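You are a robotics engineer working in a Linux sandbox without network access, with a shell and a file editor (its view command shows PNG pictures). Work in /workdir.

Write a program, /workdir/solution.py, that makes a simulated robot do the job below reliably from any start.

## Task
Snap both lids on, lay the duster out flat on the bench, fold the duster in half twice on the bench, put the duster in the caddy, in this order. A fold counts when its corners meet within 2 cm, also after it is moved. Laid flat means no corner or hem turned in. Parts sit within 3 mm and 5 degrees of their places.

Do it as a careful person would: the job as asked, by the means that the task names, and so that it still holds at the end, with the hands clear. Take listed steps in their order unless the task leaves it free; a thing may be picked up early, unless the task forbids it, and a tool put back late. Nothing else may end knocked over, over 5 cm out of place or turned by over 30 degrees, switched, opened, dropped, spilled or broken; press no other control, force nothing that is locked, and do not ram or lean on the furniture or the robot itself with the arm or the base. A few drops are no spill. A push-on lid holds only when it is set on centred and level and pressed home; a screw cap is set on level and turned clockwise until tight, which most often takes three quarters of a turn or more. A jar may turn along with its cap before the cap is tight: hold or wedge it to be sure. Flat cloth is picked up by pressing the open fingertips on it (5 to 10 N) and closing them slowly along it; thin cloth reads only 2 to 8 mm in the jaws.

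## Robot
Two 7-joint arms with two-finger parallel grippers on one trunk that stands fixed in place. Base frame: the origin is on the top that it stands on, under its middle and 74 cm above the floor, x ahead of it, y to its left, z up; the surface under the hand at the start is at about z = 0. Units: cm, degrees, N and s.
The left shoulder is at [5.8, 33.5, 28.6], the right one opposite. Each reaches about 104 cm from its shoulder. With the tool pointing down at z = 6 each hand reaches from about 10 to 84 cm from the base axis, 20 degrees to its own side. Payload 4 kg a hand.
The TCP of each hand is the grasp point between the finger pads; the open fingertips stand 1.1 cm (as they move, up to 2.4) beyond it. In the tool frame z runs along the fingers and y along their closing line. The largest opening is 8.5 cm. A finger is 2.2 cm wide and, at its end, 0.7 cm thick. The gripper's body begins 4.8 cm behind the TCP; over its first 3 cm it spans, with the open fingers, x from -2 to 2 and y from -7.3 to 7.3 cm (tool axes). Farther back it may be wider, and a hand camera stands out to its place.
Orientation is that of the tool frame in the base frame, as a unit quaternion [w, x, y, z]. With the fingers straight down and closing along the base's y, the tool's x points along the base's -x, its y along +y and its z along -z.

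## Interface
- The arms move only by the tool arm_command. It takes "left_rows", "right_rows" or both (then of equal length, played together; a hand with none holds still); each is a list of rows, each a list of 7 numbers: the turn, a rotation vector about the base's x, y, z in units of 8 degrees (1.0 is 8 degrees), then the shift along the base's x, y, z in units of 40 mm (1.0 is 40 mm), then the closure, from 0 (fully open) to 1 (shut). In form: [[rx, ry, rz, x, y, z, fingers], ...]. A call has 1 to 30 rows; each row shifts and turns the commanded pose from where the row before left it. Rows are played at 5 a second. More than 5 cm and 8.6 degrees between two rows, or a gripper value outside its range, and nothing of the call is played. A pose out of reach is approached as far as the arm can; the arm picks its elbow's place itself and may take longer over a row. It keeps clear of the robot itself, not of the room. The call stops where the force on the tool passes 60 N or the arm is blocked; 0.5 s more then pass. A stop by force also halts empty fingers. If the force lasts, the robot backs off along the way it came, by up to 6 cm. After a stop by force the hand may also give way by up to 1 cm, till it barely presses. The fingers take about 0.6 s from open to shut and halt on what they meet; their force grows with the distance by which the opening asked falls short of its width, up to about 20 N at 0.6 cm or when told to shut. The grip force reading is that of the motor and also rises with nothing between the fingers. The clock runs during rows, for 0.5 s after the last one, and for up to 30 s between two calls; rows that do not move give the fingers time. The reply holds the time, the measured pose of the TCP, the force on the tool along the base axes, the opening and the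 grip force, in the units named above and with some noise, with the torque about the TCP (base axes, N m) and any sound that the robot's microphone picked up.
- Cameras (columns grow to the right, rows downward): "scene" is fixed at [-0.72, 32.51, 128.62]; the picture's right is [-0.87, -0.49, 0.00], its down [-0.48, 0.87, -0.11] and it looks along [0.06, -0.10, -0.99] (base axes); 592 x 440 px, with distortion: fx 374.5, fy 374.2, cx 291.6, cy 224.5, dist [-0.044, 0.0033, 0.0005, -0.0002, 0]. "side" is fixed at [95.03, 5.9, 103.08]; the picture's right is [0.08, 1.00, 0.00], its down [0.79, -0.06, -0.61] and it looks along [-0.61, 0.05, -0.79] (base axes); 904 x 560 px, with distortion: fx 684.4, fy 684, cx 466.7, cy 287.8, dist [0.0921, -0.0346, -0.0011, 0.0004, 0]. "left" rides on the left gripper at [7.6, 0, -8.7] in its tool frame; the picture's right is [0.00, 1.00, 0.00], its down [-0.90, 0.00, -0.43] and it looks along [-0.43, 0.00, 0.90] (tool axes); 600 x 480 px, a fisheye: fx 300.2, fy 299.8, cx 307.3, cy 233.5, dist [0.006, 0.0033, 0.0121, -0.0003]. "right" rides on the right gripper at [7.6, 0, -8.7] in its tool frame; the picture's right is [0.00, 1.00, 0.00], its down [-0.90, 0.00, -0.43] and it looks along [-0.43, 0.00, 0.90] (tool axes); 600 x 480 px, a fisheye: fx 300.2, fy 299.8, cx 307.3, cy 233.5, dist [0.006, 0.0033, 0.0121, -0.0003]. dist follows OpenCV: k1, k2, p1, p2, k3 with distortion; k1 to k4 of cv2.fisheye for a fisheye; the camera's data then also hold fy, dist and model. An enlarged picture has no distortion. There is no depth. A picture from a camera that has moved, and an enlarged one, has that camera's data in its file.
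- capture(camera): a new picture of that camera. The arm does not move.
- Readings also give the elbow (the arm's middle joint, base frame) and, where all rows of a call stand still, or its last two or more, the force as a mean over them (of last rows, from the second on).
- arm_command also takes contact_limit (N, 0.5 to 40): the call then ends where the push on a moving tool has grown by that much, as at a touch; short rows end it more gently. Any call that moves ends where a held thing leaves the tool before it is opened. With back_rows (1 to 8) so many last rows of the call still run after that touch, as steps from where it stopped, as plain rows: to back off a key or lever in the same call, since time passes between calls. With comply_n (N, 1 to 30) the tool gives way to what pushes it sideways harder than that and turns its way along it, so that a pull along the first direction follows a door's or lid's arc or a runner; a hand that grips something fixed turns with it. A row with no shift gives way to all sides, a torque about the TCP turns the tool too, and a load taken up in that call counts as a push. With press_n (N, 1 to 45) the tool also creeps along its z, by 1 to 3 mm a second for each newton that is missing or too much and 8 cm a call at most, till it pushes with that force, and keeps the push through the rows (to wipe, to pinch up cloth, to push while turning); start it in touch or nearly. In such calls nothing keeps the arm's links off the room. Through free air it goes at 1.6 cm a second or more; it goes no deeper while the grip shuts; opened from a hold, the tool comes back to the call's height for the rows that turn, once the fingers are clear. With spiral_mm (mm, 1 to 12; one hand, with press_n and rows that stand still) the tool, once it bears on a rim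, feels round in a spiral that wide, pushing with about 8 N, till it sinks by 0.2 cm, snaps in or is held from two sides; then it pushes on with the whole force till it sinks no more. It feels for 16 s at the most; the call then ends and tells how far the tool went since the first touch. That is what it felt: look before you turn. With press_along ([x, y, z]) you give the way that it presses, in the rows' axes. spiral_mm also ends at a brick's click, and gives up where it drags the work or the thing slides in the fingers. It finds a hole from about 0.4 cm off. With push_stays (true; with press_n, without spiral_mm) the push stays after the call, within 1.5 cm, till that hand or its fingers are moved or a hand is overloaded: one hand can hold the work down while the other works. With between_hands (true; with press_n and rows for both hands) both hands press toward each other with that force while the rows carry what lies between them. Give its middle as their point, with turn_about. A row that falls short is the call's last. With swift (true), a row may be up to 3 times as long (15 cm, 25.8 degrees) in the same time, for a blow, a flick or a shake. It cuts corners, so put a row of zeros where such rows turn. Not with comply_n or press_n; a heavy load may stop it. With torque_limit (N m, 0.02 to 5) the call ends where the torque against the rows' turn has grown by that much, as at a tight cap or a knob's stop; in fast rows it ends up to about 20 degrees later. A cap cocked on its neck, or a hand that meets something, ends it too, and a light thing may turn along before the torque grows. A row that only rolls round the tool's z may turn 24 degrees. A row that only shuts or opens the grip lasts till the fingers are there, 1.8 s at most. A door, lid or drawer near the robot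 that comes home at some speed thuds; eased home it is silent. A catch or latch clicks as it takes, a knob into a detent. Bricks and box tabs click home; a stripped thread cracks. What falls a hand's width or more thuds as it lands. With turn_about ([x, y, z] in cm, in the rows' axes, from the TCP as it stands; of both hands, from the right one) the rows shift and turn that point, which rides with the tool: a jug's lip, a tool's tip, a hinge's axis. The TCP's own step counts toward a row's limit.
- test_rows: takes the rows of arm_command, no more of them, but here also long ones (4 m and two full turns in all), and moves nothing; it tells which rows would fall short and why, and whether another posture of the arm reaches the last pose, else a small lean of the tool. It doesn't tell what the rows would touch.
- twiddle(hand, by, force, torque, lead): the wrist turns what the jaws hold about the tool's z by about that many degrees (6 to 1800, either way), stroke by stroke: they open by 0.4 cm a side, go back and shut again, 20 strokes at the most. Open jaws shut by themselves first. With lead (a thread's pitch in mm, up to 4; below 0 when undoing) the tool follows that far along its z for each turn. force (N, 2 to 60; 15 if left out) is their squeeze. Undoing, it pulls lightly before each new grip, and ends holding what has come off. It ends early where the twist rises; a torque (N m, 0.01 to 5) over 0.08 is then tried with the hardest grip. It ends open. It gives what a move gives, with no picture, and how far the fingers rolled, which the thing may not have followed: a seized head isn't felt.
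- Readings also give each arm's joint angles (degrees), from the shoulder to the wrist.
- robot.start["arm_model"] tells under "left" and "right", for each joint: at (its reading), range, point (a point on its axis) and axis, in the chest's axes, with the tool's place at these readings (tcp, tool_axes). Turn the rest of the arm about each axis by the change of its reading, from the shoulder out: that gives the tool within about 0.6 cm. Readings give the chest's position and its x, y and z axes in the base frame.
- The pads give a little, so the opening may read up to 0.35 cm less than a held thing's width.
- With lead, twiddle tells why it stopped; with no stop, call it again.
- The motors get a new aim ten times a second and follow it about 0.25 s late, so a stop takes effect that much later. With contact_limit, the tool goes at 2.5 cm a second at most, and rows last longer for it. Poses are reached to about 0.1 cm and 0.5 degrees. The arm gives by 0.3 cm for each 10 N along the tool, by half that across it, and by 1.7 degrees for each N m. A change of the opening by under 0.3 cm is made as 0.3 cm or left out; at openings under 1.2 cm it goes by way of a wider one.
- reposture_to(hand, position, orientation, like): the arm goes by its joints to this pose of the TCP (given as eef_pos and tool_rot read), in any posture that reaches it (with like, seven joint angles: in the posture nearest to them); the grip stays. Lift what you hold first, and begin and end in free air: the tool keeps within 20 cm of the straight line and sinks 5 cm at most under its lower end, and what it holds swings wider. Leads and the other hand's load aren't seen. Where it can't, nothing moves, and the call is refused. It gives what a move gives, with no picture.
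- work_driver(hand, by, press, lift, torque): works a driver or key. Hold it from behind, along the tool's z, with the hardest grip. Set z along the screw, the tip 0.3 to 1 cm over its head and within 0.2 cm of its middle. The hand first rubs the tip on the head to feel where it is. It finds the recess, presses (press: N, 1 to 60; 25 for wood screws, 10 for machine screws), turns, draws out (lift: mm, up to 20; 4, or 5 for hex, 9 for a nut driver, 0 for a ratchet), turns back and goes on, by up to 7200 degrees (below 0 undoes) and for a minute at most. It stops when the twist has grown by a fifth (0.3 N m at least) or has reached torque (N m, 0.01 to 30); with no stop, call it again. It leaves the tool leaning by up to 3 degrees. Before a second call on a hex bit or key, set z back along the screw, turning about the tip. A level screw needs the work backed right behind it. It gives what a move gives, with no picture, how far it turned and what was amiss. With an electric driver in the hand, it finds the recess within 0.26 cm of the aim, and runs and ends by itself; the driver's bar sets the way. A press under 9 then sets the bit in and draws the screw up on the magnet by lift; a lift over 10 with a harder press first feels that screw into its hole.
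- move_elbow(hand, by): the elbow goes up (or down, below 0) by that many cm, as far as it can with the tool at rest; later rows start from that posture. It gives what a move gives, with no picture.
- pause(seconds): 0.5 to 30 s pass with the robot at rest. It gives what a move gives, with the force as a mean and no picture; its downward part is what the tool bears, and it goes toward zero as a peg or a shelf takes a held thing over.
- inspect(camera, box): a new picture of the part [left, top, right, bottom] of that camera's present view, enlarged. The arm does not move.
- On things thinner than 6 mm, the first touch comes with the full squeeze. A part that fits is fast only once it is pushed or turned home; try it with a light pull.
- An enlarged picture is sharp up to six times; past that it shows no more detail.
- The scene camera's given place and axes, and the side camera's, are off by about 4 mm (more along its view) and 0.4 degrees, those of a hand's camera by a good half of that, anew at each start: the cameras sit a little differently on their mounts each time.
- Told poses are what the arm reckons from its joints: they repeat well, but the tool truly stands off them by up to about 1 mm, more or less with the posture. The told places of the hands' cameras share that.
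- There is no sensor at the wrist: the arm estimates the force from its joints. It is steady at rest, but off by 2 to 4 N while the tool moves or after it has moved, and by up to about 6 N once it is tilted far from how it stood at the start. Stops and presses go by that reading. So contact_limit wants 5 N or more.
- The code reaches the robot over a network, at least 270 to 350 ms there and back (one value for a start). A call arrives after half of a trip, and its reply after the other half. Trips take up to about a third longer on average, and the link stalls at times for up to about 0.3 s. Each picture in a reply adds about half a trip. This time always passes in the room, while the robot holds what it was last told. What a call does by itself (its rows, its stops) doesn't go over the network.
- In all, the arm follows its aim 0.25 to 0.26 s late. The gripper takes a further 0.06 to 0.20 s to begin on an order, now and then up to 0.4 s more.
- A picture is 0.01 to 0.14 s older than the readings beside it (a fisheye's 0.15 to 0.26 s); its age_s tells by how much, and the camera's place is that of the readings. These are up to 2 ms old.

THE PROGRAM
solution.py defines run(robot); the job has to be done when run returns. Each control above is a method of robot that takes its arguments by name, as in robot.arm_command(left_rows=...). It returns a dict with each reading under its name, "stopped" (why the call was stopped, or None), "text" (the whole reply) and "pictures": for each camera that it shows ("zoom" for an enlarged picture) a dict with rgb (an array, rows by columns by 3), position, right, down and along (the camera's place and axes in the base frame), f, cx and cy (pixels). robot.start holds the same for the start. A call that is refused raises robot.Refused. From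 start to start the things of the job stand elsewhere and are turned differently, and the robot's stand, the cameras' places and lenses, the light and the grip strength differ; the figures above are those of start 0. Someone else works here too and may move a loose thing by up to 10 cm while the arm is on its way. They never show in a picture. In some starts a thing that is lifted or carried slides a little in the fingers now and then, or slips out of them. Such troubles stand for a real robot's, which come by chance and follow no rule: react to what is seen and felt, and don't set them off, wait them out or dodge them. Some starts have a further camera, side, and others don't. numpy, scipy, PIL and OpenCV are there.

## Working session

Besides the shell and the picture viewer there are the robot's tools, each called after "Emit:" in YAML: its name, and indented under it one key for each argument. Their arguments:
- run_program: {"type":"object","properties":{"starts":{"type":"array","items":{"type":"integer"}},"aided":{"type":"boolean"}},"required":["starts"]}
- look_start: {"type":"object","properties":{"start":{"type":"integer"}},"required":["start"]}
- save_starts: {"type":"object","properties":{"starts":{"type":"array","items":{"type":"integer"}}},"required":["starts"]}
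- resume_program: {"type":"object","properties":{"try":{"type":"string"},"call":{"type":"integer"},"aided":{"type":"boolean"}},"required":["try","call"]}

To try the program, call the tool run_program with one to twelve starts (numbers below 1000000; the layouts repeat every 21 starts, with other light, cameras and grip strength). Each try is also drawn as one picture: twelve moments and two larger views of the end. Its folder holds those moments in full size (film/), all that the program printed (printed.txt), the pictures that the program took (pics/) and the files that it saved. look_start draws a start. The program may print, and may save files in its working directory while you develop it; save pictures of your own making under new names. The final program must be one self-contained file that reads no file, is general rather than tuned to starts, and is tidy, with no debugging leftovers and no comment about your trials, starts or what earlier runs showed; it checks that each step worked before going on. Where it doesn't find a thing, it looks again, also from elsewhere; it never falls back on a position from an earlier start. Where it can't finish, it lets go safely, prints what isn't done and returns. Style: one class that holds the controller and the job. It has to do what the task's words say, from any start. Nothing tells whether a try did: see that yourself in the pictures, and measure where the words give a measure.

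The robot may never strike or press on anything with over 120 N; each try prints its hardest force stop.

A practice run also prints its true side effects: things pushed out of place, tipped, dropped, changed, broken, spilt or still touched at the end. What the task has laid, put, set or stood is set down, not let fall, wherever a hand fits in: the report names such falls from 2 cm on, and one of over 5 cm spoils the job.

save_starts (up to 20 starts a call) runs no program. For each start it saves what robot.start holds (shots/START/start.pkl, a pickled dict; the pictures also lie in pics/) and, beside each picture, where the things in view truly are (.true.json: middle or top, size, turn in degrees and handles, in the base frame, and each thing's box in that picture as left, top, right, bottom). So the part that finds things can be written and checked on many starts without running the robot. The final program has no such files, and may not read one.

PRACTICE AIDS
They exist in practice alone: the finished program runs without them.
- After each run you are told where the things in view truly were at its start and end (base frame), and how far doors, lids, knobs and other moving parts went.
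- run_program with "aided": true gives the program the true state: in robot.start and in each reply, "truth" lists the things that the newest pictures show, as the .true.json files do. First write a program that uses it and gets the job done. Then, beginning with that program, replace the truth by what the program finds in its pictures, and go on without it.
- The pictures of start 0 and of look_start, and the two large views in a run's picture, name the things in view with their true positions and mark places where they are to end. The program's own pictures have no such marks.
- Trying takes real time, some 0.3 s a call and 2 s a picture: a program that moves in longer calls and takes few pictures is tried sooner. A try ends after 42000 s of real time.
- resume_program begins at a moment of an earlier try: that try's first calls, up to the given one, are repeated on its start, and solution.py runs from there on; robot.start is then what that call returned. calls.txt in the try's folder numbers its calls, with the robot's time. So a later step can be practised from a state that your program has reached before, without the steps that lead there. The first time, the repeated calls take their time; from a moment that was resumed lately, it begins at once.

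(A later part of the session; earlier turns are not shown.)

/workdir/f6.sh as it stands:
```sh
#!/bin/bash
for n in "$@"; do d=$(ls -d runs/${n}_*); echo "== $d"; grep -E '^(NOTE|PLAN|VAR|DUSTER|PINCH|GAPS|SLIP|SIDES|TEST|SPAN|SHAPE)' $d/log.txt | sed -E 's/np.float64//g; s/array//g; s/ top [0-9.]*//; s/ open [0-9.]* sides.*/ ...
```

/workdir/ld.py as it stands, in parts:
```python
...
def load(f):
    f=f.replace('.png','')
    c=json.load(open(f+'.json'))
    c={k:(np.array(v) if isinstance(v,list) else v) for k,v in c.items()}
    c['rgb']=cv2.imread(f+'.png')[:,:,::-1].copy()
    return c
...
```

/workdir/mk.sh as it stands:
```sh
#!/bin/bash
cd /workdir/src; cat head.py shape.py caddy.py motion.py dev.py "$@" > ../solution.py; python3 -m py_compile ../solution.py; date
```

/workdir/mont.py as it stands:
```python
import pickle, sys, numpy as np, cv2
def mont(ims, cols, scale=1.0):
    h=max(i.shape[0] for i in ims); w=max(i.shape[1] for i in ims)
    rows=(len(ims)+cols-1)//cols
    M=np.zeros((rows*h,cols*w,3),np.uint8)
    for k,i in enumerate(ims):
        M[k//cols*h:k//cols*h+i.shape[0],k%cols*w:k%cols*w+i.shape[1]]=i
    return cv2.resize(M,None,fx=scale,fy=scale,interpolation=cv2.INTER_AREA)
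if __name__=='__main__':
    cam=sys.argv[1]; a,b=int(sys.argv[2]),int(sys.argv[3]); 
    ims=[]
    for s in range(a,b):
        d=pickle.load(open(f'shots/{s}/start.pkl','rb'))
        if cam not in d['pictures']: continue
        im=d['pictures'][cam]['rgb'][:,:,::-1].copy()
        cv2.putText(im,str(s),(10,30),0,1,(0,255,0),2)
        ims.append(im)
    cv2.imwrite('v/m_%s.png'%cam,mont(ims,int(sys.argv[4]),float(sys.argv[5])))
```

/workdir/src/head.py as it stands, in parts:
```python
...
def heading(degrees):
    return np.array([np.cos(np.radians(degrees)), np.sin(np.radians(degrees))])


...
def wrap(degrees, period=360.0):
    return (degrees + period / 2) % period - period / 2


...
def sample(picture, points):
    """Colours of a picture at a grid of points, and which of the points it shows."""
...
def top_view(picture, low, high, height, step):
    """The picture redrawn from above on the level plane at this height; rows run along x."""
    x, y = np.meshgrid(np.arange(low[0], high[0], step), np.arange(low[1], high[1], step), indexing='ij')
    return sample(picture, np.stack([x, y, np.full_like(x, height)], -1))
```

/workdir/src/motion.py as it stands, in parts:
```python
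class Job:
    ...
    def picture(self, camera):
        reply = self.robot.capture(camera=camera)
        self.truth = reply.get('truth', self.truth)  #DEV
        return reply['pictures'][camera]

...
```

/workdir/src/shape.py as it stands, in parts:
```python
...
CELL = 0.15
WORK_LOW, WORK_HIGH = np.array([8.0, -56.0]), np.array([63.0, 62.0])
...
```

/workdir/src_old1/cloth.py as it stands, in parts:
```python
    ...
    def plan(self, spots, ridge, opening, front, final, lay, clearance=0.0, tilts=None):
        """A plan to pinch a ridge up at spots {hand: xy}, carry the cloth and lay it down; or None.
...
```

View /workdir/v/m.png

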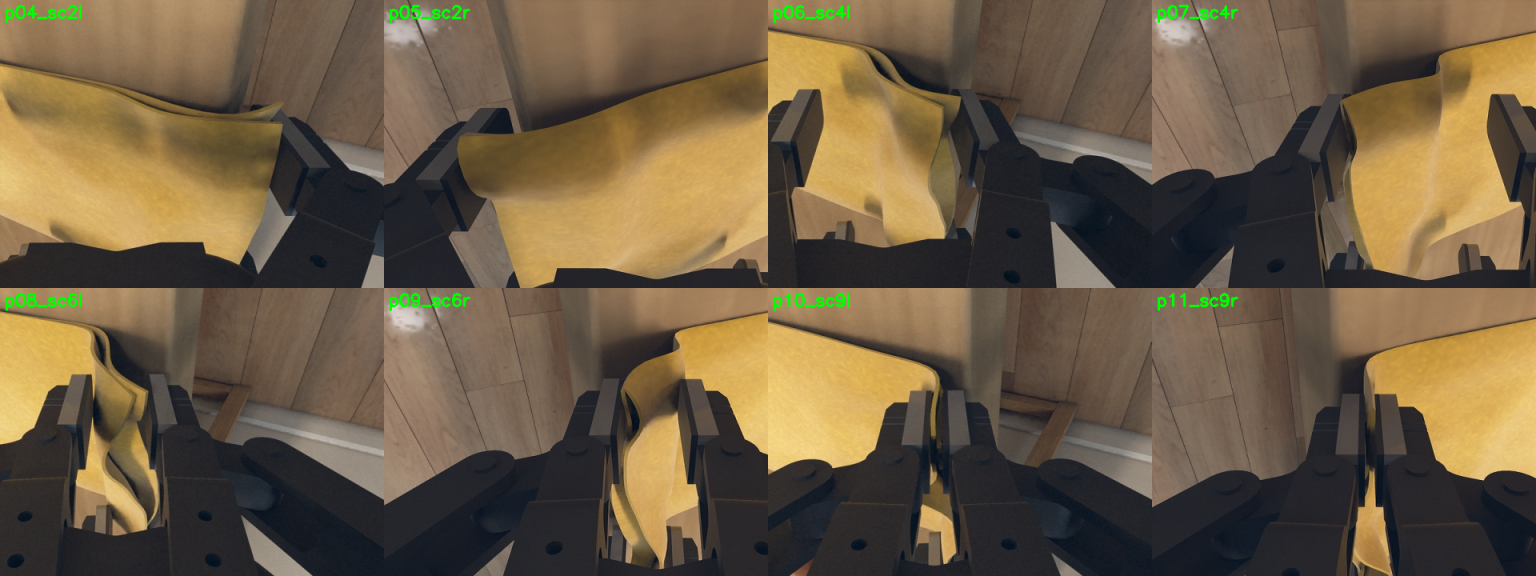

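```bash
cd /workdir && ls runs | head -12 | tr '\n' ' '; echo; cat e2.py | head -70; for d in runs/002_* runs/003_*; do echo == $d; cut -c1-230 $d/printed.txt | head -40; done 2>/dev/null | head -70
```

```text
003_start0 004_start0 005_start0 006_start0 006_start18 006_start4 007_start0 007_start1 007_start11 007_start16 007_start2 007_start3 
def run(robot):
    b = Base(robot); h='right'
    L = b.things('pot lid')
    lids = [np.array(t['centre']) for t in L]; yaw=L[0]['yaw']
    mid = (lids[0]+lids[1])/2
    side = robot.start['pictures']['side']
    R = pose(yaw)
    for k, lid in enumerate(lids):
        pot = mid + (lid-mid)*3.6/10.6
        b.grip[h]=0.25
        b.move(right=([lid[0], lid[1], 10], R)); b.log('over',h)
        b.move(right=([lid[0], lid[1], 4.9], R), step=2); b.log('down',h)
        b.fingers(h,0.6); b.log('grip',h); b.extra()
        b.snap('right')
        b.move(right=([lid[0], lid[1], 8.5], R), step=2); b.log('up',h)
        b.move(right=([pot[0], pot[1], 8.0], R), step=2); b.log('over pot',h)
        b.snap('right'); print(b.things('pot lid'))
        b.zoom('side', side, [pot[0],pot[1],5], 75)
        b.move(right=([pot[0], pot[1], 5.0], R), step=0.15, opts=dict(contact_limit=6)); b.log('touch',h); b.extra()
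        b.snap('right'); print(b.things('pot lid'))
        for f in (10,20,30,40):
            b.call('arm_command', right_rows=[[0,0,0,0,0,0,b.grip[h]]]*6, press_n=f); b.log(f'press {f}',h); b.extra()
            print(b.things('pot lid'))
        b.fingers(h,0.25); b.log('open',h)
        b.move(right=([pot[0], pot[1], 12], R), step=2); b.log('up',h)
        b.snap('right'); print(b.things('pot lid'))
    b.zoom('side', side, [mid[0],mid[1],5], 75)
== runs/002_*
== runs/003_start0
<class 'list'> [{'name': 'pot lid', 'centre': [20.3, -20.7, 3.0], 'size': [4.5, 4.5, 1.5], 'yaw': 28.0, 'tilt': 0, 'foot_top_z': [2.2, 3.7]}, {'name': 'pot lid', 'centre': [39.1, -10.8, 3.0], 'size': [4.5, 4.5, 1.5], 'yaw': 28.0, 
[1] over t=1.7 dt=1.2 right p=[37.67, -15.78, 22.02] F=[-0.6, 0.2, 0.1] T=[-0.18, -0.19, -0.06] w=8.53 g=0.1 stop=None
clock: 1.7
left_eef_pos: [41.98, 57.4, 26.24]
left_tool_rot: [0.001, 0.0, 1.0, 0.0]
left_contact_force: [0.0, -0.1, 0.0]
left_ft_torque: [0.01, -0.01, 0.0]
left_gripper_width: 8.53
left_grip_force: 0.1
left_joint angles: [-19.0, 19.8, 21.3, 91.8, -7.6, 69.8, -138.2]
left_elbow: [19.48, 38.19, 68.09]
right_eef_pos: [37.67, -15.78, 22.02]
right_tool_rot: [-0.216, 0.003, 0.976, 0.001]
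right_contact_force: [-0.6, 0.2, 0.1]
right_ft_torque: [-0.18, -0.19, -0.06]
right_gripper_width: 8.53
right_grip_force: 0.1
right_joint angles: [19.6, 29.1, -1.9, 90.0, -8.1, 84.3, 160.8]
right_elbow: [25.51, -26.69, 65.39]
right joints allow a turn about the tool's z of: [360.0, -80.0]
chest position: [-0.0, 0.01, 28.58]
chest axes: [[1.0, 0.0, 0.0], [0.0, 1.0, 0.0], [0.0, 0.0, 1.0]]
dict_keys(['stopped', 'text', 'clock', 'left_eef_pos', 'left_tool_rot', 'left_contact_force', 'left_ft_torque', 'left_gripper_width', 'left_grip_force', 'left_joint angles', 'left_elbow', 'right_eef_pos', 'right_tool_rot', 'right_
[2] cap t=1.7 dt=1.0 right p=[37.67, -15.78, 22.02] F=[-0.6, 0.2, 0.1] T=[-0.18, -0.19, -0.06] w=8.53 g=0.1 stop=None
taken
dict_keys(['stopped', 'text', 'taken', 'truth', 'pictures']) dict_keys(['right'])
[{'name': 'pot lid', 'centre': [20.3, -20.7, 3.0], 'size': [4.5, 4.5, 1.5], 'yaw': 28.0, 'tilt': 0, 'foot_top_z': [2.2, 3.7]}, {'name': 'pot lid', 'centre': [39.1, -10.8, 3.0], 'size': [4.5, 4.5, 1.5], 'yaw': 28.0, 'tilt': 0, 'foo
[3] insp t=1.7 dt=1.0 right p=[37.67, -15.78, 22.02] F=[-0.6, 0.2, 0.1] T=[-0.18, -0.19, -0.06] w=8.53 g=0.1 stop=None
2.79 times; it has an f, cx and cy of its own
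{'position': array([ 34.49, -15.56,  33.06]), 'right': array([ 0.0043,  1.    , -0.0029]), 'down': array([ 0.9999, -0.0042,  0.0114]), 'along': array([ 0.0114, -0.0029, -0.9999]), 'f': 838.3, 'cx': 323.4, 'cy': 342.3, 'age_s': 0.1
[4] near t=6.6 dt=2.9 right p=[29.73, -15.71, 9.99] F=[-1.0, -0.3, -0.4] T=[-0.06, -0.14, 0.16] w=8.53 g=0.2 stop=None
[6] near t=10.2 dt=2.3 right p=[29.73, -15.7, 9.98] F=[-1.8, -0.5, -0.4] T=[0.0, -0.3, -0.04] w=8.53 g=0.1 stop=None
[9] insp t=10.2 dt=1.2 right p=[29.73, -15.7, 9.98] F=[-1.8, -0.5, -0.4] T=[0.0, -0.3, -0.04] w=8.53 g=0.1 stop=None
{'position': array([ 95.03,   5.9 , 103.08]), 'right': array([0.078 , 0.9969, 0.    ]), 'down': array([ 0.7878, -0.0617, -0.6129]), 'along': array([-0.611 ,  0.0478, -0.7902]), 'f': 3227.1, 'cx': 1180.3, 'cy': -24.5, 'age_s': 0.04
[10] back t=14.1 dt=1.8 right p=[29.98, 3.98, 25.1] F=[-0.5, 0.6, -0.7] T=[-0.19, -0.17, 0.08] w=8.53 g=0.1 stop=None
[11] again t=15.1 dt=0.9 right p=[30.01, 3.96, 24.95] F=[-0.3, 0.4, 0.0] T=[-0.24, -0.13, 0.06] w=8.53 g=0.1 stop=None
[12] again t=16.2 dt=0.7 right p=[30.0, 4.03, 25.06] F=[-0.4, -0.3, -0.2] T=[-0.07, -0.09, -0.01] w=8.53 g=0.0 stop=None
[13] again t=17.2 dt=0.7 right p=[30.02, 3.98, 25.01] F=[-1.0, -1.1, -1.1] T=[0.08, -0.26, -0.05] w=8.53 g=0.0 stop=None
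[14] grip 0.2 t=18.6 dt=0.9 right p=[30.02, 3.99, 25.01] F=[-1.0, -1.1, -1.1] T=[0.08, -0.26, -0.05] w=6.84 g=0.0 stop=None
[15] grip 0.4 t=19.9 dt=0.8 right p=[30.02, 3.99, 25.01] F=[-1.1, -1.1, -1.2] T=[0.07, -0.26, -0.05] w=5.11 g=0.0 stop=None
```

```bash
cd /workdir && for d in runs/004_start0 runs/005_start0; do echo == $d; grep -v "^left_\|^right_\|^chest\|^clock\|^right joints" $d/printed.txt | sed -E "s/'size': \[4.5, 4.5, 1.5\], //g; s/'name': 'pot lid', //g; s/ T=\[[^]]*\]//; s/dt=[0-9.]* right //; s/'box[^}]*//g" | cut -c1-210 | head -42; done; ls runs/004_start0/pics runs/005_start0/pics | grep png | tr '\n' ' '; sed -n '/def run/,$p' runs/005_start0/solution.py | head -40
```

```text
== runs/004_start0
[1] over t=2.8 p=[21.1, -19.62, 10.75] F=[-1.4, -0.4, -0.8] w=6.44 g=0.1 stop=None
[2] down t=4.0 p=[21.09, -19.66, 10.5] F=[-1.6, -1.1, -0.7] w=6.44 g=0.1 stop=None
[3] grip t=5.4 p=[21.09, -19.66, 10.49] F=[-1.6, -1.1, -0.6] w=3.46 g=0.2 stop=None
[5] up t=7.0 p=[21.09, -19.67, 10.4] F=[-1.1, -1.4, -0.7] w=3.46 g=0.0 stop=None
[6] over pot t=8.6 p=[26.5, -17.45, 7.9] F=[-1.5, 0.2, -1.2] w=3.46 g=0.0 stop=None
[{'centre': [20.3, -20.7, 3.0], 'yaw': 28.0, 'tilt': 0, 'foot_top_z': [2.2, 3.7]}, {'centre': [39.1, -10.8, 3.0], 'yaw': 28.0, 'tilt': 0, 'foot_top_z': [2.2, 3.7]}]
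[9] touch t=12.4 p=[26.51, -17.48, 6.9] F=[-1.5, -0.2, 0.5] w=3.46 g=0.0 stop=stopped in row 10 (right hand): the force on the tool changed by as much as was asked; the commanded pose now lies on the row's line
     >> stopped in row 10 (right hand): the force on the tool changed by as much as was asked; the commanded pose now lies on the row's line, as far along as the tool got
[{'centre': [20.3, -20.7, 3.0], 'yaw': 28.0, 'tilt': 0, 'foot_top_z': [2.2, 3.7]}, {'centre': [39.1, -10.8, 3.0], 'yaw': 28.0, 'tilt': 0, 'foot_top_z': [2.2, 3.7]}]
[11] press 10 t=14.9 p=[26.47, -17.41, 6.81] F=[-2.1, -0.9, 10.0] w=3.6 g=3.1 stop=None
[{'centre': [20.3, -20.7, 3.0], 'yaw': 28.0, 'tilt': 0, 'foot_top_z': [2.2, 3.7]}, {'centre': [39.1, -10.8, 3.0], 'yaw': 28.0, 'tilt': 0, 'foot_top_z': [2.2, 3.7]}]
[12] press 20 t=17.7 p=[26.54, -17.44, 6.9] F=[-1.2, -0.2, -1.3] w=3.38 g=0.1 stop=stopped in row 6 (right hand): the held thing left the tool; the commanded pose is now the measured one
     >> stopped in row 6 (right hand): the held thing left the tool; the commanded pose is now the measured one
[{'centre': [20.3, -20.7, 3.0], 'yaw': 28.0, 'tilt': 0, 'foot_top_z': [2.2, 3.7]}, {'centre': [39.1, -10.8, 3.0], 'yaw': 28.0, 'tilt': 0, 'foot_top_z': [2.2, 3.7]}]
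[13] press 30 t=19.9 p=[26.6, -17.47, 6.84] F=[-3.0, -4.4, 37.6] w=3.35 g=18.4 stop=None
[{'centre': [20.3, -20.7, 2.9], 'yaw': 28.0, 'tilt': 0, 'foot_top_z': [2.2, 3.7]}, {'centre': [39.1, -10.8, 2.9], 'yaw': 28.0, 'tilt': 0, 'foot_top_z': [2.2, 3.7]}]
[14] press 40 t=22.1 p=[26.6, -17.37, 4.05] F=[-2.4, 1.1, 15.0] w=8.78 g=1.2 stop=None
[{'centre': [20.3, -20.7, 2.9], 'yaw': 28.0, 'tilt': 0, 'foot_top_z': [2.2, 3.7]}, {'centre': [39.1, -10.8, 2.9], 'yaw': 28.0, 'tilt': 0, 'foot_top_z': [2.2, 3.7]}]
[15] open t=24.9 p=[26.7, -17.56, 4.32] F=[-0.4, 0.0, -0.4] w=6.62 g=0.1 stop=stopped in row 1 (right hand): the held thing left the tool; the commanded pose is now the measured one
[16] up t=26.6 p=[26.54, -17.43, 12.03] F=[-1.1, -0.3, -1.5] w=6.44 g=0.1 stop=None
[{'centre': [20.1, -20.2, 3.0], 'yaw': 27.0, 'tilt': 0, 'foot_top_z': [2.2, 3.7]}, {'centre': [38.9, -10.5, 3.0], 'yaw': 27.0, 'tilt': 0, 'foot_top_z': [2.2, 3.7]}]
[18] over t=28.7 p=[39.07, -10.74, 9.94] F=[-1.9, -0.3, -1.2] w=6.44 g=0.1 stop=None
[19] down t=30.1 p=[39.08, -10.87, 4.88] F=[-1.0, -1.7, -0.2] w=6.44 g=0.1 stop=None
[20] grip t=31.6 p=[39.09, -10.85, 4.95] F=[-1.0, -1.5, -0.3] w=4.46 g=18.8 stop=None
[22] up t=33.3 p=[39.05, -10.77, 8.53] F=[-0.9, -0.5, -3.0] w=4.46 g=18.6 stop=None
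[23] over pot t=35.0 p=[32.89, -14.04, 7.97] F=[0.2, -0.5, -1.3] w=4.46 g=19.0 stop=None
[{'centre': [20.1, -20.2, 3.0], 'yaw': 27.0, 'tilt': 0, 'foot_top_z': [2.2, 3.7]}, {'centre': [32.9, -14.1, 6.0], 'yaw': 27.0, 'tilt': 1, 'foot_top_z': [5.2, 6.7]}]
[26] touch t=38.0 p=[32.88, -14.07, 7.36] F=[-1.2, -0.8, 0.2] w=4.46 g=18.5 stop=stopped in row 6 (right hand): the force on the tool changed by as much as was asked; the commanded pose now lies on the row's li
     >> stopped in row 6 (right hand): the force on the tool changed by as much as was asked; the commanded pose now lies on the row's line, as far along as the tool got
[{'centre': [20.1, -20.2, 3.0], 'yaw': 27.0, 'tilt': 0, 'foot_top_z': [2.2, 3.7]}, {'centre': [32.9, -14.1, 5.4], 'yaw': 27.0, 'tilt': 0, 'foot_top_z': [4.6, 6.1]}]
[28] press 10 t=40.5 p=[32.9, -14.05, 7.34] F=[-2.4, -2.1, 8.4] w=4.46 g=18.8 stop=None
[{'centre': [20.1, -20.2, 3.0], 'yaw': 27.0, 'tilt': 0, 'foot_top_z': [2.2, 3.7]}, {'centre': [32.9, -14.1, 5.3], 'yaw': 27.0, 'tilt': 0, 'foot_top_z': [4.6, 6.1]}]
[29] press 20 t=42.5 p=[33.0, -14.0, 6.73] F=[-4.1, -3.4, 17.5] w=4.54 g=19.5 stop=None
[{'centre': [20.1, -20.2, 3.0], 'yaw': 27.0, 'tilt': 0, 'foot_top_z': [2.2, 3.7]}, {'centre': [33.0, -14.0, 5.1], 'yaw': 28.0, 'tilt': 8, 'foot_top_z': [3.9, 6.2]}]
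[30] press 30 t=44.5 p=[33.04, -13.84, 5.47] F=[-3.5, 0.3, 19.1] w=4.46 g=18.6 stop=None
[{'centre': [20.2, -20.3, 3.0], 'yaw': 27.0, 'tilt': 0, 'foot_top_z': [2.2, 3.7]}, {'centre': [33.0, -13.9, 4.8], 'yaw': 27.0, 'tilt': 0, 'foot_top_z': [4.0, 5.5]}]
[31] press 40 t=46.6 p=[33.07, -13.83, 4.36] F=[-3.7, -1.0, 41.3] w=4.43 g=18.6 stop=None
[{'centre': [20.2, -20.3, 2.9], 'yaw': 27.0, 'tilt': 0, 'foot_top_z': [2.2, 3.7]}, {'centre': [33.0, -13.9, 4.8], 'yaw': 27.0, 'tilt': 0, 'foot_top_z': [4.0, 5.5]}]
[32] open t=48.7 p=[33.03, -13.82, 4.37] F=[-0.7, 0.4, -0.1] w=6.44 g=0.0 stop=None
[33] up t=50.4 p=[32.73, -14.25, 10.47] F=[-1.7, 1.4, -2.8] w=6.44 g=0.1 stop=None
[{'centre': [20.2, -20.3, 3.0], 'yaw': 27.0, 'tilt': 0, 'foot_top_z': [2.2, 3.7]}, {'centre': [33.0, -13.9, 4.8], 'yaw': 27.0, 'tilt': 0, 'foot_top_z': [4.0, 5.5]}]
== runs/005_start0
28 right hand would fall short: row 1 (row 1: joint 4 at its end (1 is at the shoulder); short by 3.5 cm and 0.0 degrees; no clear posture reaches the last pose from here; it does with the tool turned by [-14.0
-62 right hand would fall short: row 1 (row 1: joint 4 at its end (1 is at the shoulder); short by 3.5 cm and 20.0 degrees; no clear posture reaches the last pose from here; it does with the tool turned by [-7.
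118 right hand would fall short: row 1 (row 1: joint 4 at its end (1 is at the shoulder); short by 2.9 cm and 16.0 degrees; no clear posture reaches the last pose from here; it does with the tool turned by [-13
-152 right hand would fall short: row 1 (row 1: joint 4 at its end (1 is at the shoulder); short by 3.1 cm and 35.0 degrees; no clear posture reaches the last pose from here; it does with the tool turned by [-1
[7] over t=55.5 p=[33.0, -13.86, 9.42] F=[-1.3, 0.0, -0.4] w=0.0 g=15.8 stop=None
[8] touch t=58.5 p=[33.0, -13.9, 7.94] F=[-1.3, -0.1, 0.4] w=0.0 g=10.1 stop=stopped in row 11 (right hand): the force on the tool changed by as much as was asked; the commanded pose now lies on the row's line,
[9] press 10 t=60.9 p=[33.04, -13.89, 7.91] F=[-2.9, -1.5, 10.2] w=0.0 g=10.1 stop=None
{'centre': [33.0, -13.9, 4.8], 'yaw': 27.0, 'tilt': 0, 'foot_top_z': [4.0, 5.5]}
[10] press 25 t=63.5 p=[32.99, -13.93, 7.78] F=[-4.7, -2.7, 24.1] w=0.0 g=10.3 stop=None
     >> heard: snap
{'centre': [33.0, -13.9, 4.7], 'yaw': 27.0, 'tilt': 0, 'foot_top_z': [3.9, 5.4]}
[11] press 35 t=65.9 p=[33.0, -13.92, 7.77] F=[-6.3, -4.1, 34.9] w=0.0 g=10.4 stop=None
{'centre': [33.0, -13.9, 4.7], 'yaw': 27.0, 'tilt': 0, 'foot_top_z': [3.9, 5.4]}
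[12] press 45 t=68.3 p=[33.01, -13.9, 7.77] F=[-7.7, -5.4, 45.5] w=0.0 g=9.9 stop=None
{'centre': [33.0, -13.9, 4.7], 'yaw': 27.0, 'tilt': 0, 'foot_top_z': [3.9, 5.4]}
[13] up t=69.8 p=[33.07, -13.89, 16.36] F=[-1.7, -1.1, -1.9] w=0.0 g=16.3 stop=None
   DUSTER  c [29.8, 3.9, 2.4] own [[34.2, 11.5, 0.1], [39.7, 2.2, 0.1], [26.8, 6.6, 5.6], [25.2, 14.1, 0.1]] open 0.2 top 7.6 {}
[15] over corner t=72.9 p=[38.19, 2.11, 15.0] F=[-1.3, -0.2, -1.1] w=5.15 g=0.0 stop=None
[16] down t=74.3 p=[38.16, 2.18, 3.94] F=[-0.4, -0.6, -0.1] w=5.15 g=0.0 stop=None
[18] touch t=78.1 p=[38.21, 2.31, 2.16] F=[-1.3, -0.5, 0.6] w=5.15 g=0.2 stop=stopped in row 12 (right hand): the force on the tool changed by as much as was asked; the commanded pose now lies on the row's line
[19] pinch t=91.0 p=[38.29, 2.25, 2.4] F=[-0.1, -1.4, 6.6] w=0.36 g=2.3 stop=None
[21] up t=93.9 p=[38.05, 2.28, 14.46] F=[-0.9, -1.0, -0.9] w=0.25 g=19.6 stop=None
   DUSTER  c [30.1, 3.0, 3.7] own [[39.0, 13.1, 0.1], [39.1, 2.2, 13.1], [19.9, 3.1, 0.1], [24.2, 13.5, 0.1]] open 0.29 top 15.0 {}
[23] up t=98.0 p=[35.63, 12.57, 44.73] F=[-1.8, -1.2, -1.8] w=0.25 g=19.8 stop=None
[24] pause t=100.8 p=[35.63, 12.57, 44.73] F=[-1.8, -1.2, -1.9] w=0.25 g=20.0 stop=None
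   DUSTER  c [33.6, 13.5, 25.8] own [[33.7, 10.7, 19.0], [36.6, 12.5, 43.3], [33.8, 10.3, 17.4], [29.7, 16.9, 6.2]] open 0.15 top 45.2 {}
000_left.png 000_right.png 000_scene.png 000_side.png 005_right.png 008_right.png 009_zoom.png 012_right.png 021_right.png 026_right.png 029_right.png 031_zoom.png 033_right.png 042_right.png 043_zoom.png 043_right.png 044_side.png 060_zoom.png 064_right.png 069_right.png 071_right.png 075_side.png 076_right.png 077_scene.png def run(robot):
    b = Base(robot); h='right'
    side = b.snap('side')
    for yaw in (28, -62, 118, -152):
        print(yaw, b.test(h, [20.2,-20.3,4.8], pose(yaw)))
    b.fingers(h, 1.0)
    b.move(right=([33.0,-13.9,9.5], None)); b.log('over', h)
    b.move(right=([33.0,-13.9,6], None), step=0.2, opts=dict(contact_limit=6)); b.log('touch',h)
    for f in (10,25,35,45):
        b.call('arm_command', right_rows=[[0,0,0,0,0,0,b.grip[h]]]*8, press_n=f); b.log(f'press {f}',h); b.extra()
        print(b.things('pot lid')[1])
    b.move(right=([33.0,-13.9,18], None)); b.log('up', h)
    b.zoom('side', side, [31,-15,5], 75)
    d = b.du()
    c = np.array(d['own_corners'][1])
    b.grip[h] = 0.4
    b.move(right=([c[0]-1.5, c[1], 15], pose(0))); b.log('over corner', h)
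    b.move(right=([c[0]-1.5, c[1], 4], pose(0))); b.log('down', h)
    b.snap('right')
    b.move(right=([c[0]-1.5, c[1], 1], None), step=0.2, opts=dict(contact_limit=6)); b.log('touch',h)
    b.fingers(h, 1.0, n=8, press_n=7); b.log('pinch', h); b.extra()
    b.snap('right')
    b.move(right=([c[0]-1.5, c[1], 15], None)); b.log('up', h)
    b.snap('right'); b.du()
    b.move(right=([35, 15, 52], None)); b.log('up', h)
    b.call('pause', seconds=2); b.log('pause', h)
    b.snap('side'); b.du()
    b.snap('right'); b.snap('scene')
```

```bash
cd /workdir && cat vw.py; grep -n "capture\|inspect" runs/004_start0/calls.txt | tr '\n' ';'; ls runs/004_start0/pics/*.png | tr '\n' ' '; python3 vw.py 3 0.9 runs/004_start0/pics/{021,026,029}_right.png runs/004_start0/pics/033_right.png runs/003_start0/pics/00[2-9]_{right,zoom}.png 2>&1 | tail -1; ls runs/003_start0/pics/*.png
```

```text
import sys, cv2
from mont import mont
cols=int(sys.argv[1]); sc=float(sys.argv[2])
ims=[]
for f in sys.argv[3:]:
    im=cv2.imread(f); cv2.putText(im,f.split('/')[-1][:-4],(5,22),0,0.7,(0,255,0),2); ims.append(im)
cv2.imwrite('v/m.png',mont(ims,cols,sc))
4:4 5.8 s capture;7:7 8.9 s capture;8:8 9.5 s inspect;10:10 12.7 s capture;17:17 26.9 s capture;21:21 31.9 s capture;24:24 35.3 s capture;25:25 35.8 s inspect;27:27 38.3 s capture;34:34 50.7 s capture;35:35 51.1 s inspect;runs/004_start0/pics/000_left.png runs/004_start0/pics/000_right.png runs/004_start0/pics/000_scene.png runs/004_start0/pics/000_side.png runs/004_start0/pics/005_right.png runs/004_start0/pics/008_right.png runs/004_start0/pics/009_zoom.png runs/004_start0/pics/012_right.png runs/004_start0/pics/021_right.png runs/004_start0/pics/026_right.png runs/004_start0/pics/029_right.png runs/004_start0/pics/031_zoom.png runs/004_start0/pics/033_right.png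 runs/004_start0/pics/042_right.png runs/004_start0/pics/043_zoom.png runs/003_start0/pics/000_left.png
runs/003_start0/pics/000_right.png
runs/003_start0/pics/000_scene.png
runs/003_start0/pics/000_side.png
runs/003_start0/pics/002_right.png
runs/003_start0/pics/003_zoom.png
runs/003_start0/pics/006_right.png
runs/003_start0/pics/008_right.png
runs/003_start0/pics/009_side.png
runs/003_start0/pics/010_zoom.png
```

```bash
cd /workdir && python3 vw.py 3 0.8 runs/004_start0/pics/{021,026,029,033}_right.png runs/003_start0/pics/002_right.png runs/003_start0/pics/003_zoom.png
```

```text
(no output)
```

View /workdir/v/m.png

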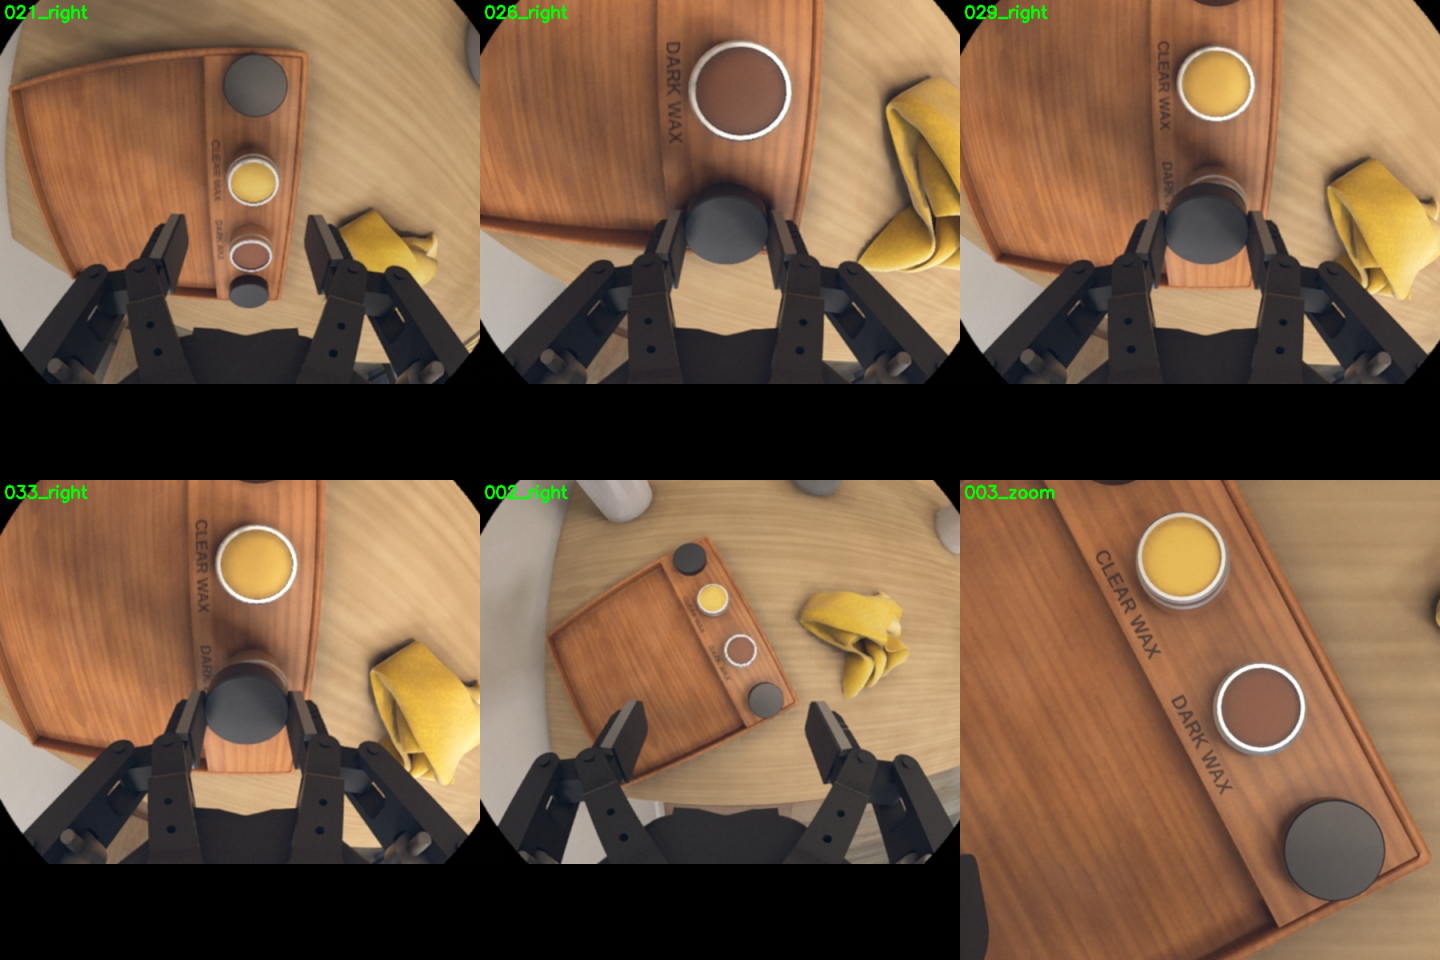

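```bash
cd /workdir && cat > o4.py <<'EOF'
import pickle,glob,cv2,numpy as np,solution as S
from mont import mont
ims=[]
for d in sorted(glob.glob('runs/060_start*'))[:12]:
    f=sorted(glob.glob(d+'/v01_*.pkl'))[0]; pic=pickle.load(open(f,'rb'))['pic']
    col,sh=S.top_view(pic,(10,-66),(80,50),0,0.25)
    im=np.ascontiguousarray((col*sh[...,None]).clip(0,255).astype(np.uint8)[:,:,::-1]); cv2.putText(im,d.split('start')[1],(5,270),0,0.7,(0,255,0),2); ims.append(im)
cv2.imwrite('v/m.png',mont(ims,3,1.0))
EOF
python3 o4.py
```

```text
(no output)
```

View /workdir/v/m.png

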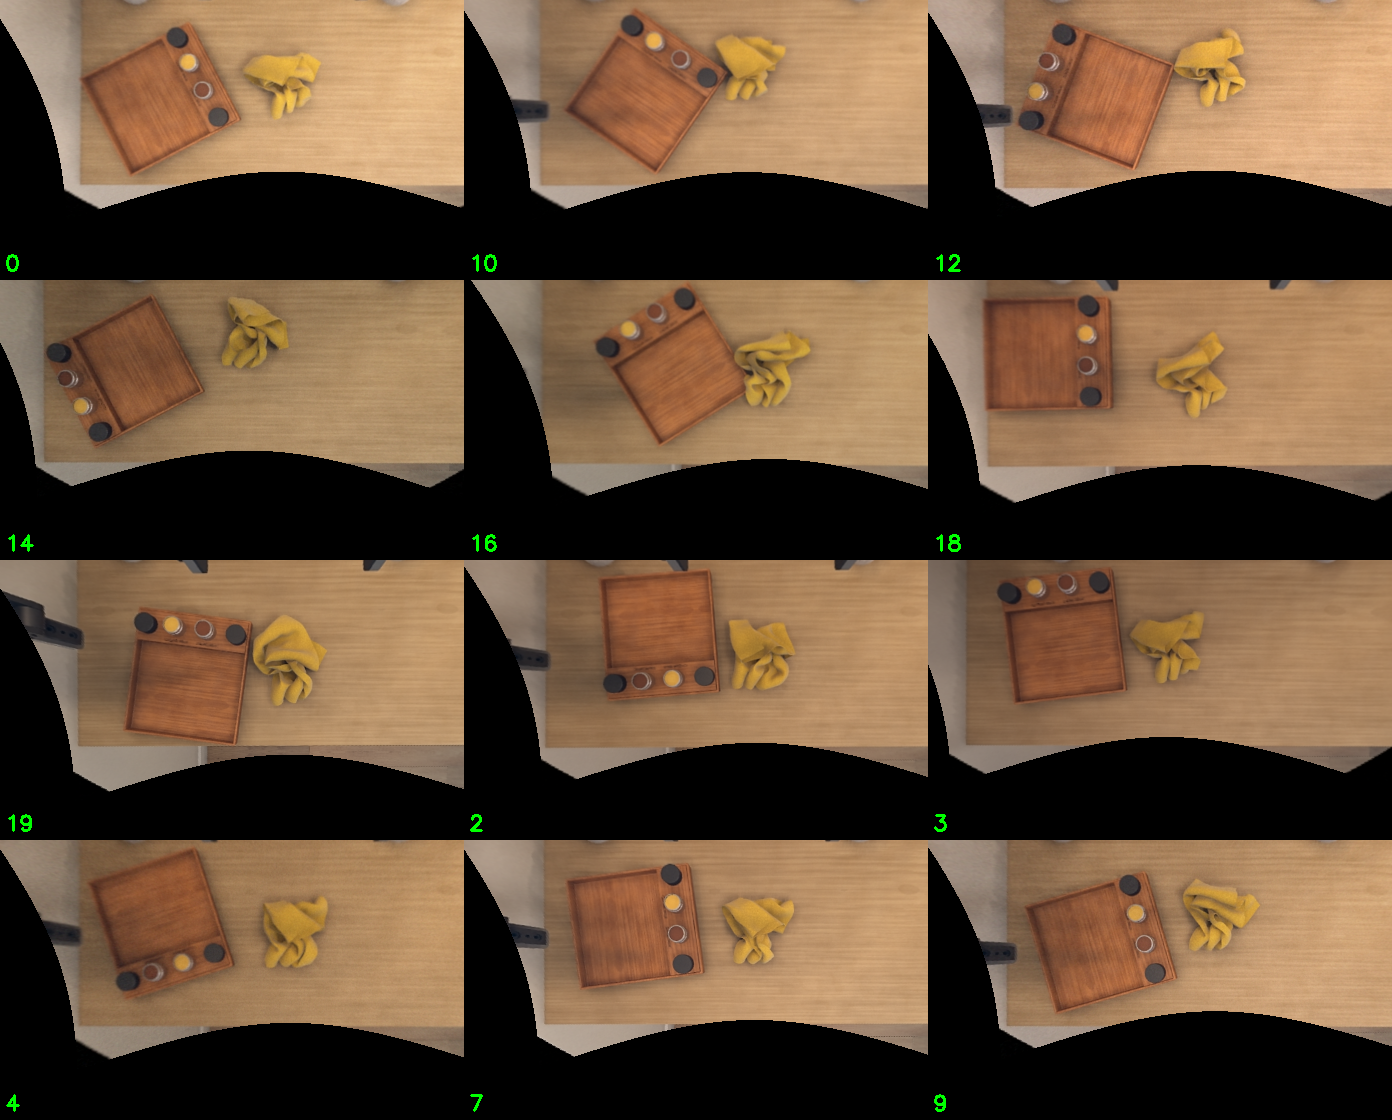

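```bash
cd /workdir && cat > src/caddy.py <<'EOF'

CADDY_SIZE = np.array([27.0, 30.0])
TRAY_SIZE, TRAY_MIDDLE, TRAY_FLOOR = np.array([25.8, 21.6]), np.array([0.0, -3.6]), 0.6
CADDY_TOP, LIDS_TOP, SHELF_FROM, SHELF_TOP = 2.6, 5.4, 7.5, 2.2
TINS = np.array([[-3.6, 11.0], [3.6, 11.0]])
RIM_RADIUS, RIM_TOP = 1.79, 4.6
LID_RADIUS, LID_HEIGHT, LID_SEAT = 2.25, 1.5, 4.0


def in_caddy(caddy, xy):
    """A point in the frame of a caddy [x, y, yaw]: along its shelf, and toward the shelf."""
    return (np.asarray(xy) - caddy[:2]) @ np.array([heading(caddy[2]), heading(caddy[2] + 90)]).T


def from_caddy(caddy, local):
    return caddy[:2] + np.asarray(local) @ np.array([heading(caddy[2]), heading(caddy[2] + 90)])


def caddy_corners(caddy):
    return from_caddy(caddy, CADDY_SIZE / 2 * np.array([[1, 1], [-1, 1], [-1, -1], [1, -1]]))


def tints(picture, height):
    """Top views of how much brighter, redder and greyer than the bench things are; nan where they are out of view."""
    colours, shown = top_view(picture, WORK_LOW, WORK_HIGH, height, CELL)
    red, green, blue = np.moveaxis(np.log(cv2.GaussianBlur(colours, (0, 0), 0.7) + 4.0), -1, 0)
    wood = shown & (red - blue > 0.25) & (red - green < 0.35) & (red > 4.0)
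    return [np.where(shown, tint - np.median(tint[wood if wood.any() else shown]), np.nan) for tint in (red, red - green, blue - red)]


def bench_bounds(picture):
    """The x of the bench's front edge and the y of the wall on its right, where its wood gives way to grey; or None for each."""
    grey = np.maximum(tints(picture, 0.0)[2], 0.0)

    def first_step(rows):
        beyond = ndimage.uniform_filter1d(np.nan_to_num(rows), 10, axis=0, origin=-5)
        rises = np.where(np.isnan(rows[20:] + rows[:-20]), np.nan, beyond[10:-10] - beyond[:-20])
        rises = [np.percentile(row[~np.isnan(row)], 35) if (~np.isnan(row)).sum() > 100 else 0.0 for row in rises]
        return (np.argmax(rises) + 9.5) * CELL if max(rises) > 0.06 else None

    ahead = first_step(grey)
    aside = first_step(grey[:int((ahead or np.inf > 0 and 30) / CELL)].T[::-1])
    return ahead and WORK_LOW[0] + ahead, aside and WORK_LOW[1] + (grey.shape[1] - 1) * CELL - aside


def find_caddy(picture):
    """The middle of the reddish patch in a picture, or None; and the caddy [x, y, yaw] if that is all of it, or None."""
    _, red, grey = tints(picture, SHELF_TOP)
    labels, count = ndimage.label(ndimage.binary_opening(red > 0.15, iterations=2))
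    sizes = np.bincount(labels.ravel(), minlength=2)[1:] * CELL ** 2
    if sizes.max() < 60:
        return None, None
    points = np.argwhere(np.isin(labels, 1 + np.flatnonzero(sizes > 0.15 * sizes.max()))) * CELL + WORK_LOW
    middle, size, yaw = cv2.minAreaRect(points.astype(np.float32))
    if np.abs(np.sort(size) - CADDY_SIZE - 0.3).max() > 1.6:
        return np.array(middle), None
    caddies = [np.array([*middle, wrap(yaw + turn)]) for turn in (0, 90, 180, 270)]
    return np.array(middle), max(caddies, key=lambda caddy: sum(rim_near(picture, tin)[1] for tin in from_caddy(caddy, TINS)))


def caddy_gone(picture, caddy):
    """Whether a picture shows bare bench where the caddy stood."""
    colours, _ = top_view(picture, WORK_LOW, WORK_HIGH, SHELF_TOP, CELL)
    bright, red, grey = tints(picture, SHELF_TOP)
    bare = np.argwhere((np.abs(bright) < 0.35) & (np.abs(red) < 0.07) & (np.abs(grey) < 0.12)) * CELL + WORK_LOW
    return (np.abs(in_caddy(caddy, bare)) < CADDY_SIZE / 2 - 1.0).all(1).sum() * CELL ** 2 > 35


def rim_near(picture, guess, reach=1.5):
    """The place near a guess where a tin's rim, or a lid on it, shows greyest; and how grey."""
    shifts = np.stack(np.meshgrid(*[np.arange(-reach, reach + 0.01, 0.1)] * 2), -1).reshape(-1, 2)
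    xy = guess + shifts[:, None] + RIM_RADIUS * heading(np.arange(0, 360, 15.0)).T
    colours, shown = sample(picture, np.dstack([xy, np.full(xy.shape[:2], RIM_TOP)]))
    grey = np.where(shown, (colours[..., 2] + 4) / (colours[..., 0] + 4), 0.0).mean(1)
    return guess + shifts[np.argmax(grey)], grey.max()


def fit_round(picture, guess, lid, reach=0.5):
    """Where a lid's foot, or else the middle of a tin's rim, lies near a guess (x, y, z); or None.

    Its known size tells how far it is from the camera.
    """
    outward, place = heading(np.arange(0, 360, 4.0)).T, np.array(guess, float)
    camera, radius = picture['position'], LID_RADIUS if lid else RIM_RADIUS
    for band in (reach, 0.5, 0.25, 0.2):
        offsets = np.arange(-band - 0.1, band + 0.1, 0.02)
        spread = ((place[:2] + radius * outward - camera[:2]) * outward).sum(1)
        heights = place[2] + lid * LID_HEIGHT * (spread > 0)
        xy = place[:2] + (radius + offsets)[None, :, None] * outward[:, None]
        colours, shown = sample(picture, np.dstack([xy, np.broadcast_to(heights[:, None], xy.shape[:2])]))
        signal = 2 * colours[..., 0] - colours[..., 2] if lid else colours[..., 2]
        response = ndimage.gaussian_filter1d(signal, 3.0, axis=1, order=1 if lid else 2, mode='nearest')[:, 5:-5] * (1 if lid else -1)
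        strength, found = response.max(1) * shown.all(1), offsets[5:-5][response.argmax(1)]
        good = strength > max(0.35 * np.percentile(strength, 80), 2.5 if lid else 0.15)
        slopes = np.column_stack([outward, spread / (camera[2] - heights)])[good]
        if good.sum() < 25:
            return None
        fit = optimize.least_squares(lambda shift: np.r_[slopes @ shift - found[good], 0.15 * (shift[2] + place[2] - guess[2])],
                                     np.zeros(3), loss='cauchy', f_scale=band / 6)
        place += fit.x
    return place if (np.abs(fit.fun[:-1]) < 0.06).sum() > 25 else None


def foot_height(caddy, xy):
    """The height at which a lid rests at this place."""
    local = in_caddy(caddy, xy)
    if (np.abs(local) > CADDY_SIZE / 2).any():
        return 0.0
    if np.linalg.norm(TINS - local, axis=1).min() < LID_RADIUS:
        return LID_SEAT
    return SHELF_TOP if local[1] > SHELF_FROM else TRAY_FLOOR


def find_lids(picture, caddy):
    """The feet (x, y, z) of the lids that a picture shows."""
    level, camera = SHELF_TOP + LID_HEIGHT / 2, picture['position']
    bright, _, grey = tints(picture, level)
    labels, count = ndimage.label(ndimage.binary_opening((bright < -0.4) & (grey > 0.2), iterations=5))
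    lids = []
    for label in range(1, count + 1):
        points = np.argwhere(labels == label) * CELL + WORK_LOW
        if 10 < len(points) * CELL ** 2 < 32 and max(cv2.minAreaRect(points.astype(np.float32))[1]) < 7.5:
            foot = foot_height(caddy, points.mean(axis=0))
            xy = camera[:2] + (points.mean(axis=0) - camera[:2]) * (camera[2] - foot - LID_HEIGHT / 2) / (camera[2] - level)
            lids.append(np.array([*xy, foot]))
    return lids
EOF
sed -i 's/^WORK_LOW, WORK_HIGH = .*/WORK_LOW, WORK_HIGH = np.array([8.0, -62.0]), np.array([66.0, 62.0])/' src/shape.py
./mk.sh cloth.py edge.py y7.py; cat > o5.py <<'EOF'
import pickle,glob,json,cv2,time,numpy as np,solution as S
def truth(n):
    t=json.load(open(f'shots/{n}/pics/000_scene.true.json')); t=t if isinstance(t,list) else t['things']
    for c in ('right','left','side'):
        try:
            u=json.load(open(f'shots/{n}/pics/000_{c}.true.json')); t=t+(u if isinstance(u,list) else u['things'])
        except FileNotFoundError: pass
    c=[x for x in t if x['name']=='caddy' and 'top' in x][0]; b=[x for x in t if x['name']=='bench']
    return np.array([*(c['top'][:2]+3.6*S.heading(c['yaw']+270)),S.wrap(c['yaw']+180)]), b[0]['top'][1]-81 if b else np.nan
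for d in sorted(glob.glob('runs/060_start*')):
    n=int(d.split('start')[1]); C,W=truth(n)
    f=sorted(glob.glob(d+'/v01_*.pkl'))[0]; pic=pickle.load(open(f,'rb'))['pic']
    t=time.time(); m,c=S.find_caddy(pic); e,w=S.bench_bounds(pic)
    L=S.find_lids(pic,C); TL=S.from_caddy(C,[[-10.6,11],[10.6,11]])
    gone=[S.caddy_gone(pickle.load(open(g,'rb'))['pic'],C) for g in sorted(glob.glob(d+'/v*plan.pkl'))]
    print(n,'cam',pic['position'][:2].round(),'caddy',None if c is None else np.r_[c[:2]-C[:2],S.wrap(c[2]-C[2])].round(1),'edge',e and round(e,2),'wall',w and round(w-W,1),
      'lids',[((l[:2]-TL[np.argmin(np.linalg.norm(TL-l[:2],axis=1))]).round(1).tolist(),l[2]) for l in L],'gone',sum(gone),S.caddy_gone(pic,C+[0,3.5,0]))
EOF
python3 o5.py 2>&1 | sed 's/np.float64//g'
```

```text
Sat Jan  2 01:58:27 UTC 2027
0 cam [38.  4.] caddy [ 0.   1.  -0.6] edge 56.38 wall 0.1 lids [([-12.3, 5.4], (0.0)), ([-31.1, 36.1], (0.0)), ([0.3, 0.7], (2.2)), ([0.1, 0.3], (2.2)), ([22.4, -35.1], (0.0))] gone 0 False
10 cam [38.  5.] caddy [-0.   0.1  0.3] edge 56.22 wall -1.1 lids [([-0.2, -0.4], (2.2)), ([-0.2, -0.2], (2.2)), ([43.1, -24.0], (0.0))] gone 0 True
12 cam [38.  5.] caddy [ 0.4  0.3 -0. ] edge 57.28 wall -1.1 lids [([0.2, -0.3], (2.2)), ([0.4, -0.3], (2.2))] gone 0 False
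14 cam [38. -3.] caddy [-0.4  1.4 -0.2] edge 55.78 wall 0.8 lids [([-0.3, 1.4], (2.2)), ([-0.7, 1.1], (2.2)), ([12.5, -13.6], (0.0))] gone 0 False
16 cam [40. 10.] caddy [-0.3  0.3  0.1] edge 56.38 wall -0.6 lids [([-9.0, -1.9], (0.0)), ([-8.9, 40.9], (0.0)), ([-0.4, -0.0], (2.2)), ([-0.2, -0.0], (2.2))] gone 0 True
18 cam [42.  0.] caddy [0.3 1.1 0.3] edge 56.22 wall -0.7 lids [([0.2, 0.2], (2.2)), ([0.2, 0.3], (2.2))] gone 0 False
19 cam [44.  6.] caddy [-0.   0.4  0.5] edge 56.38 wall -0.8 lids [([0.1, -0.2], (2.2)), ([-0.2, -0.1], (2.2)), ([38.6, -17.0], (0.0))] gone 0 True
2 cam [41.  7.] caddy [0.7 1.1 0.4] edge 56.52 wall 0.4 lids [([0.3, 0.6], (2.2)), ([0.5, 0.8], (2.2))] gone 0 False
3 cam [39. -7.] caddy [-0.1  0.6 -0.3] edge 56.52 wall -0.5 lids [([-9.5, -4.9], (0.0)), ([-9.5, 37.7], (0.0)), ([-6.2, -13.3], (0.0)), ([-0.1, 0.2], (2.2)), ([-0.1, 0.2], (2.2))] gone 0 True
4 cam [41.  6.] caddy [0.1 0.7 0.1] edge 56.52 wall -0.3 lids [([-30.2, -3.0], (0.0)), ([-30.2, 41.2], (0.0)), ([0.0, 0.2], (2.2)), ([0.0, 0.2], (2.2)), ([18.9, -11.9], (0.0))] gone 0 False
7 cam [40.  7.] caddy [-0.2  0.8  0.6] edge 55.92 wall -0.0 lids [([-12.1, -2.0], (0.0)), ([-12.1, 39.9], (0.0)), ([-0.2, 0.1], (2.2)), ([-0.4, 0.3], (2.2))] gone 0 True
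9 cam [38.  5.] caddy [0.  0.7 0.2] edge 56.82 wall -0.3 lids [([-0.0, 0.4], (2.2)), ([0.1, 0.4], (2.2))] gone 0 False
```

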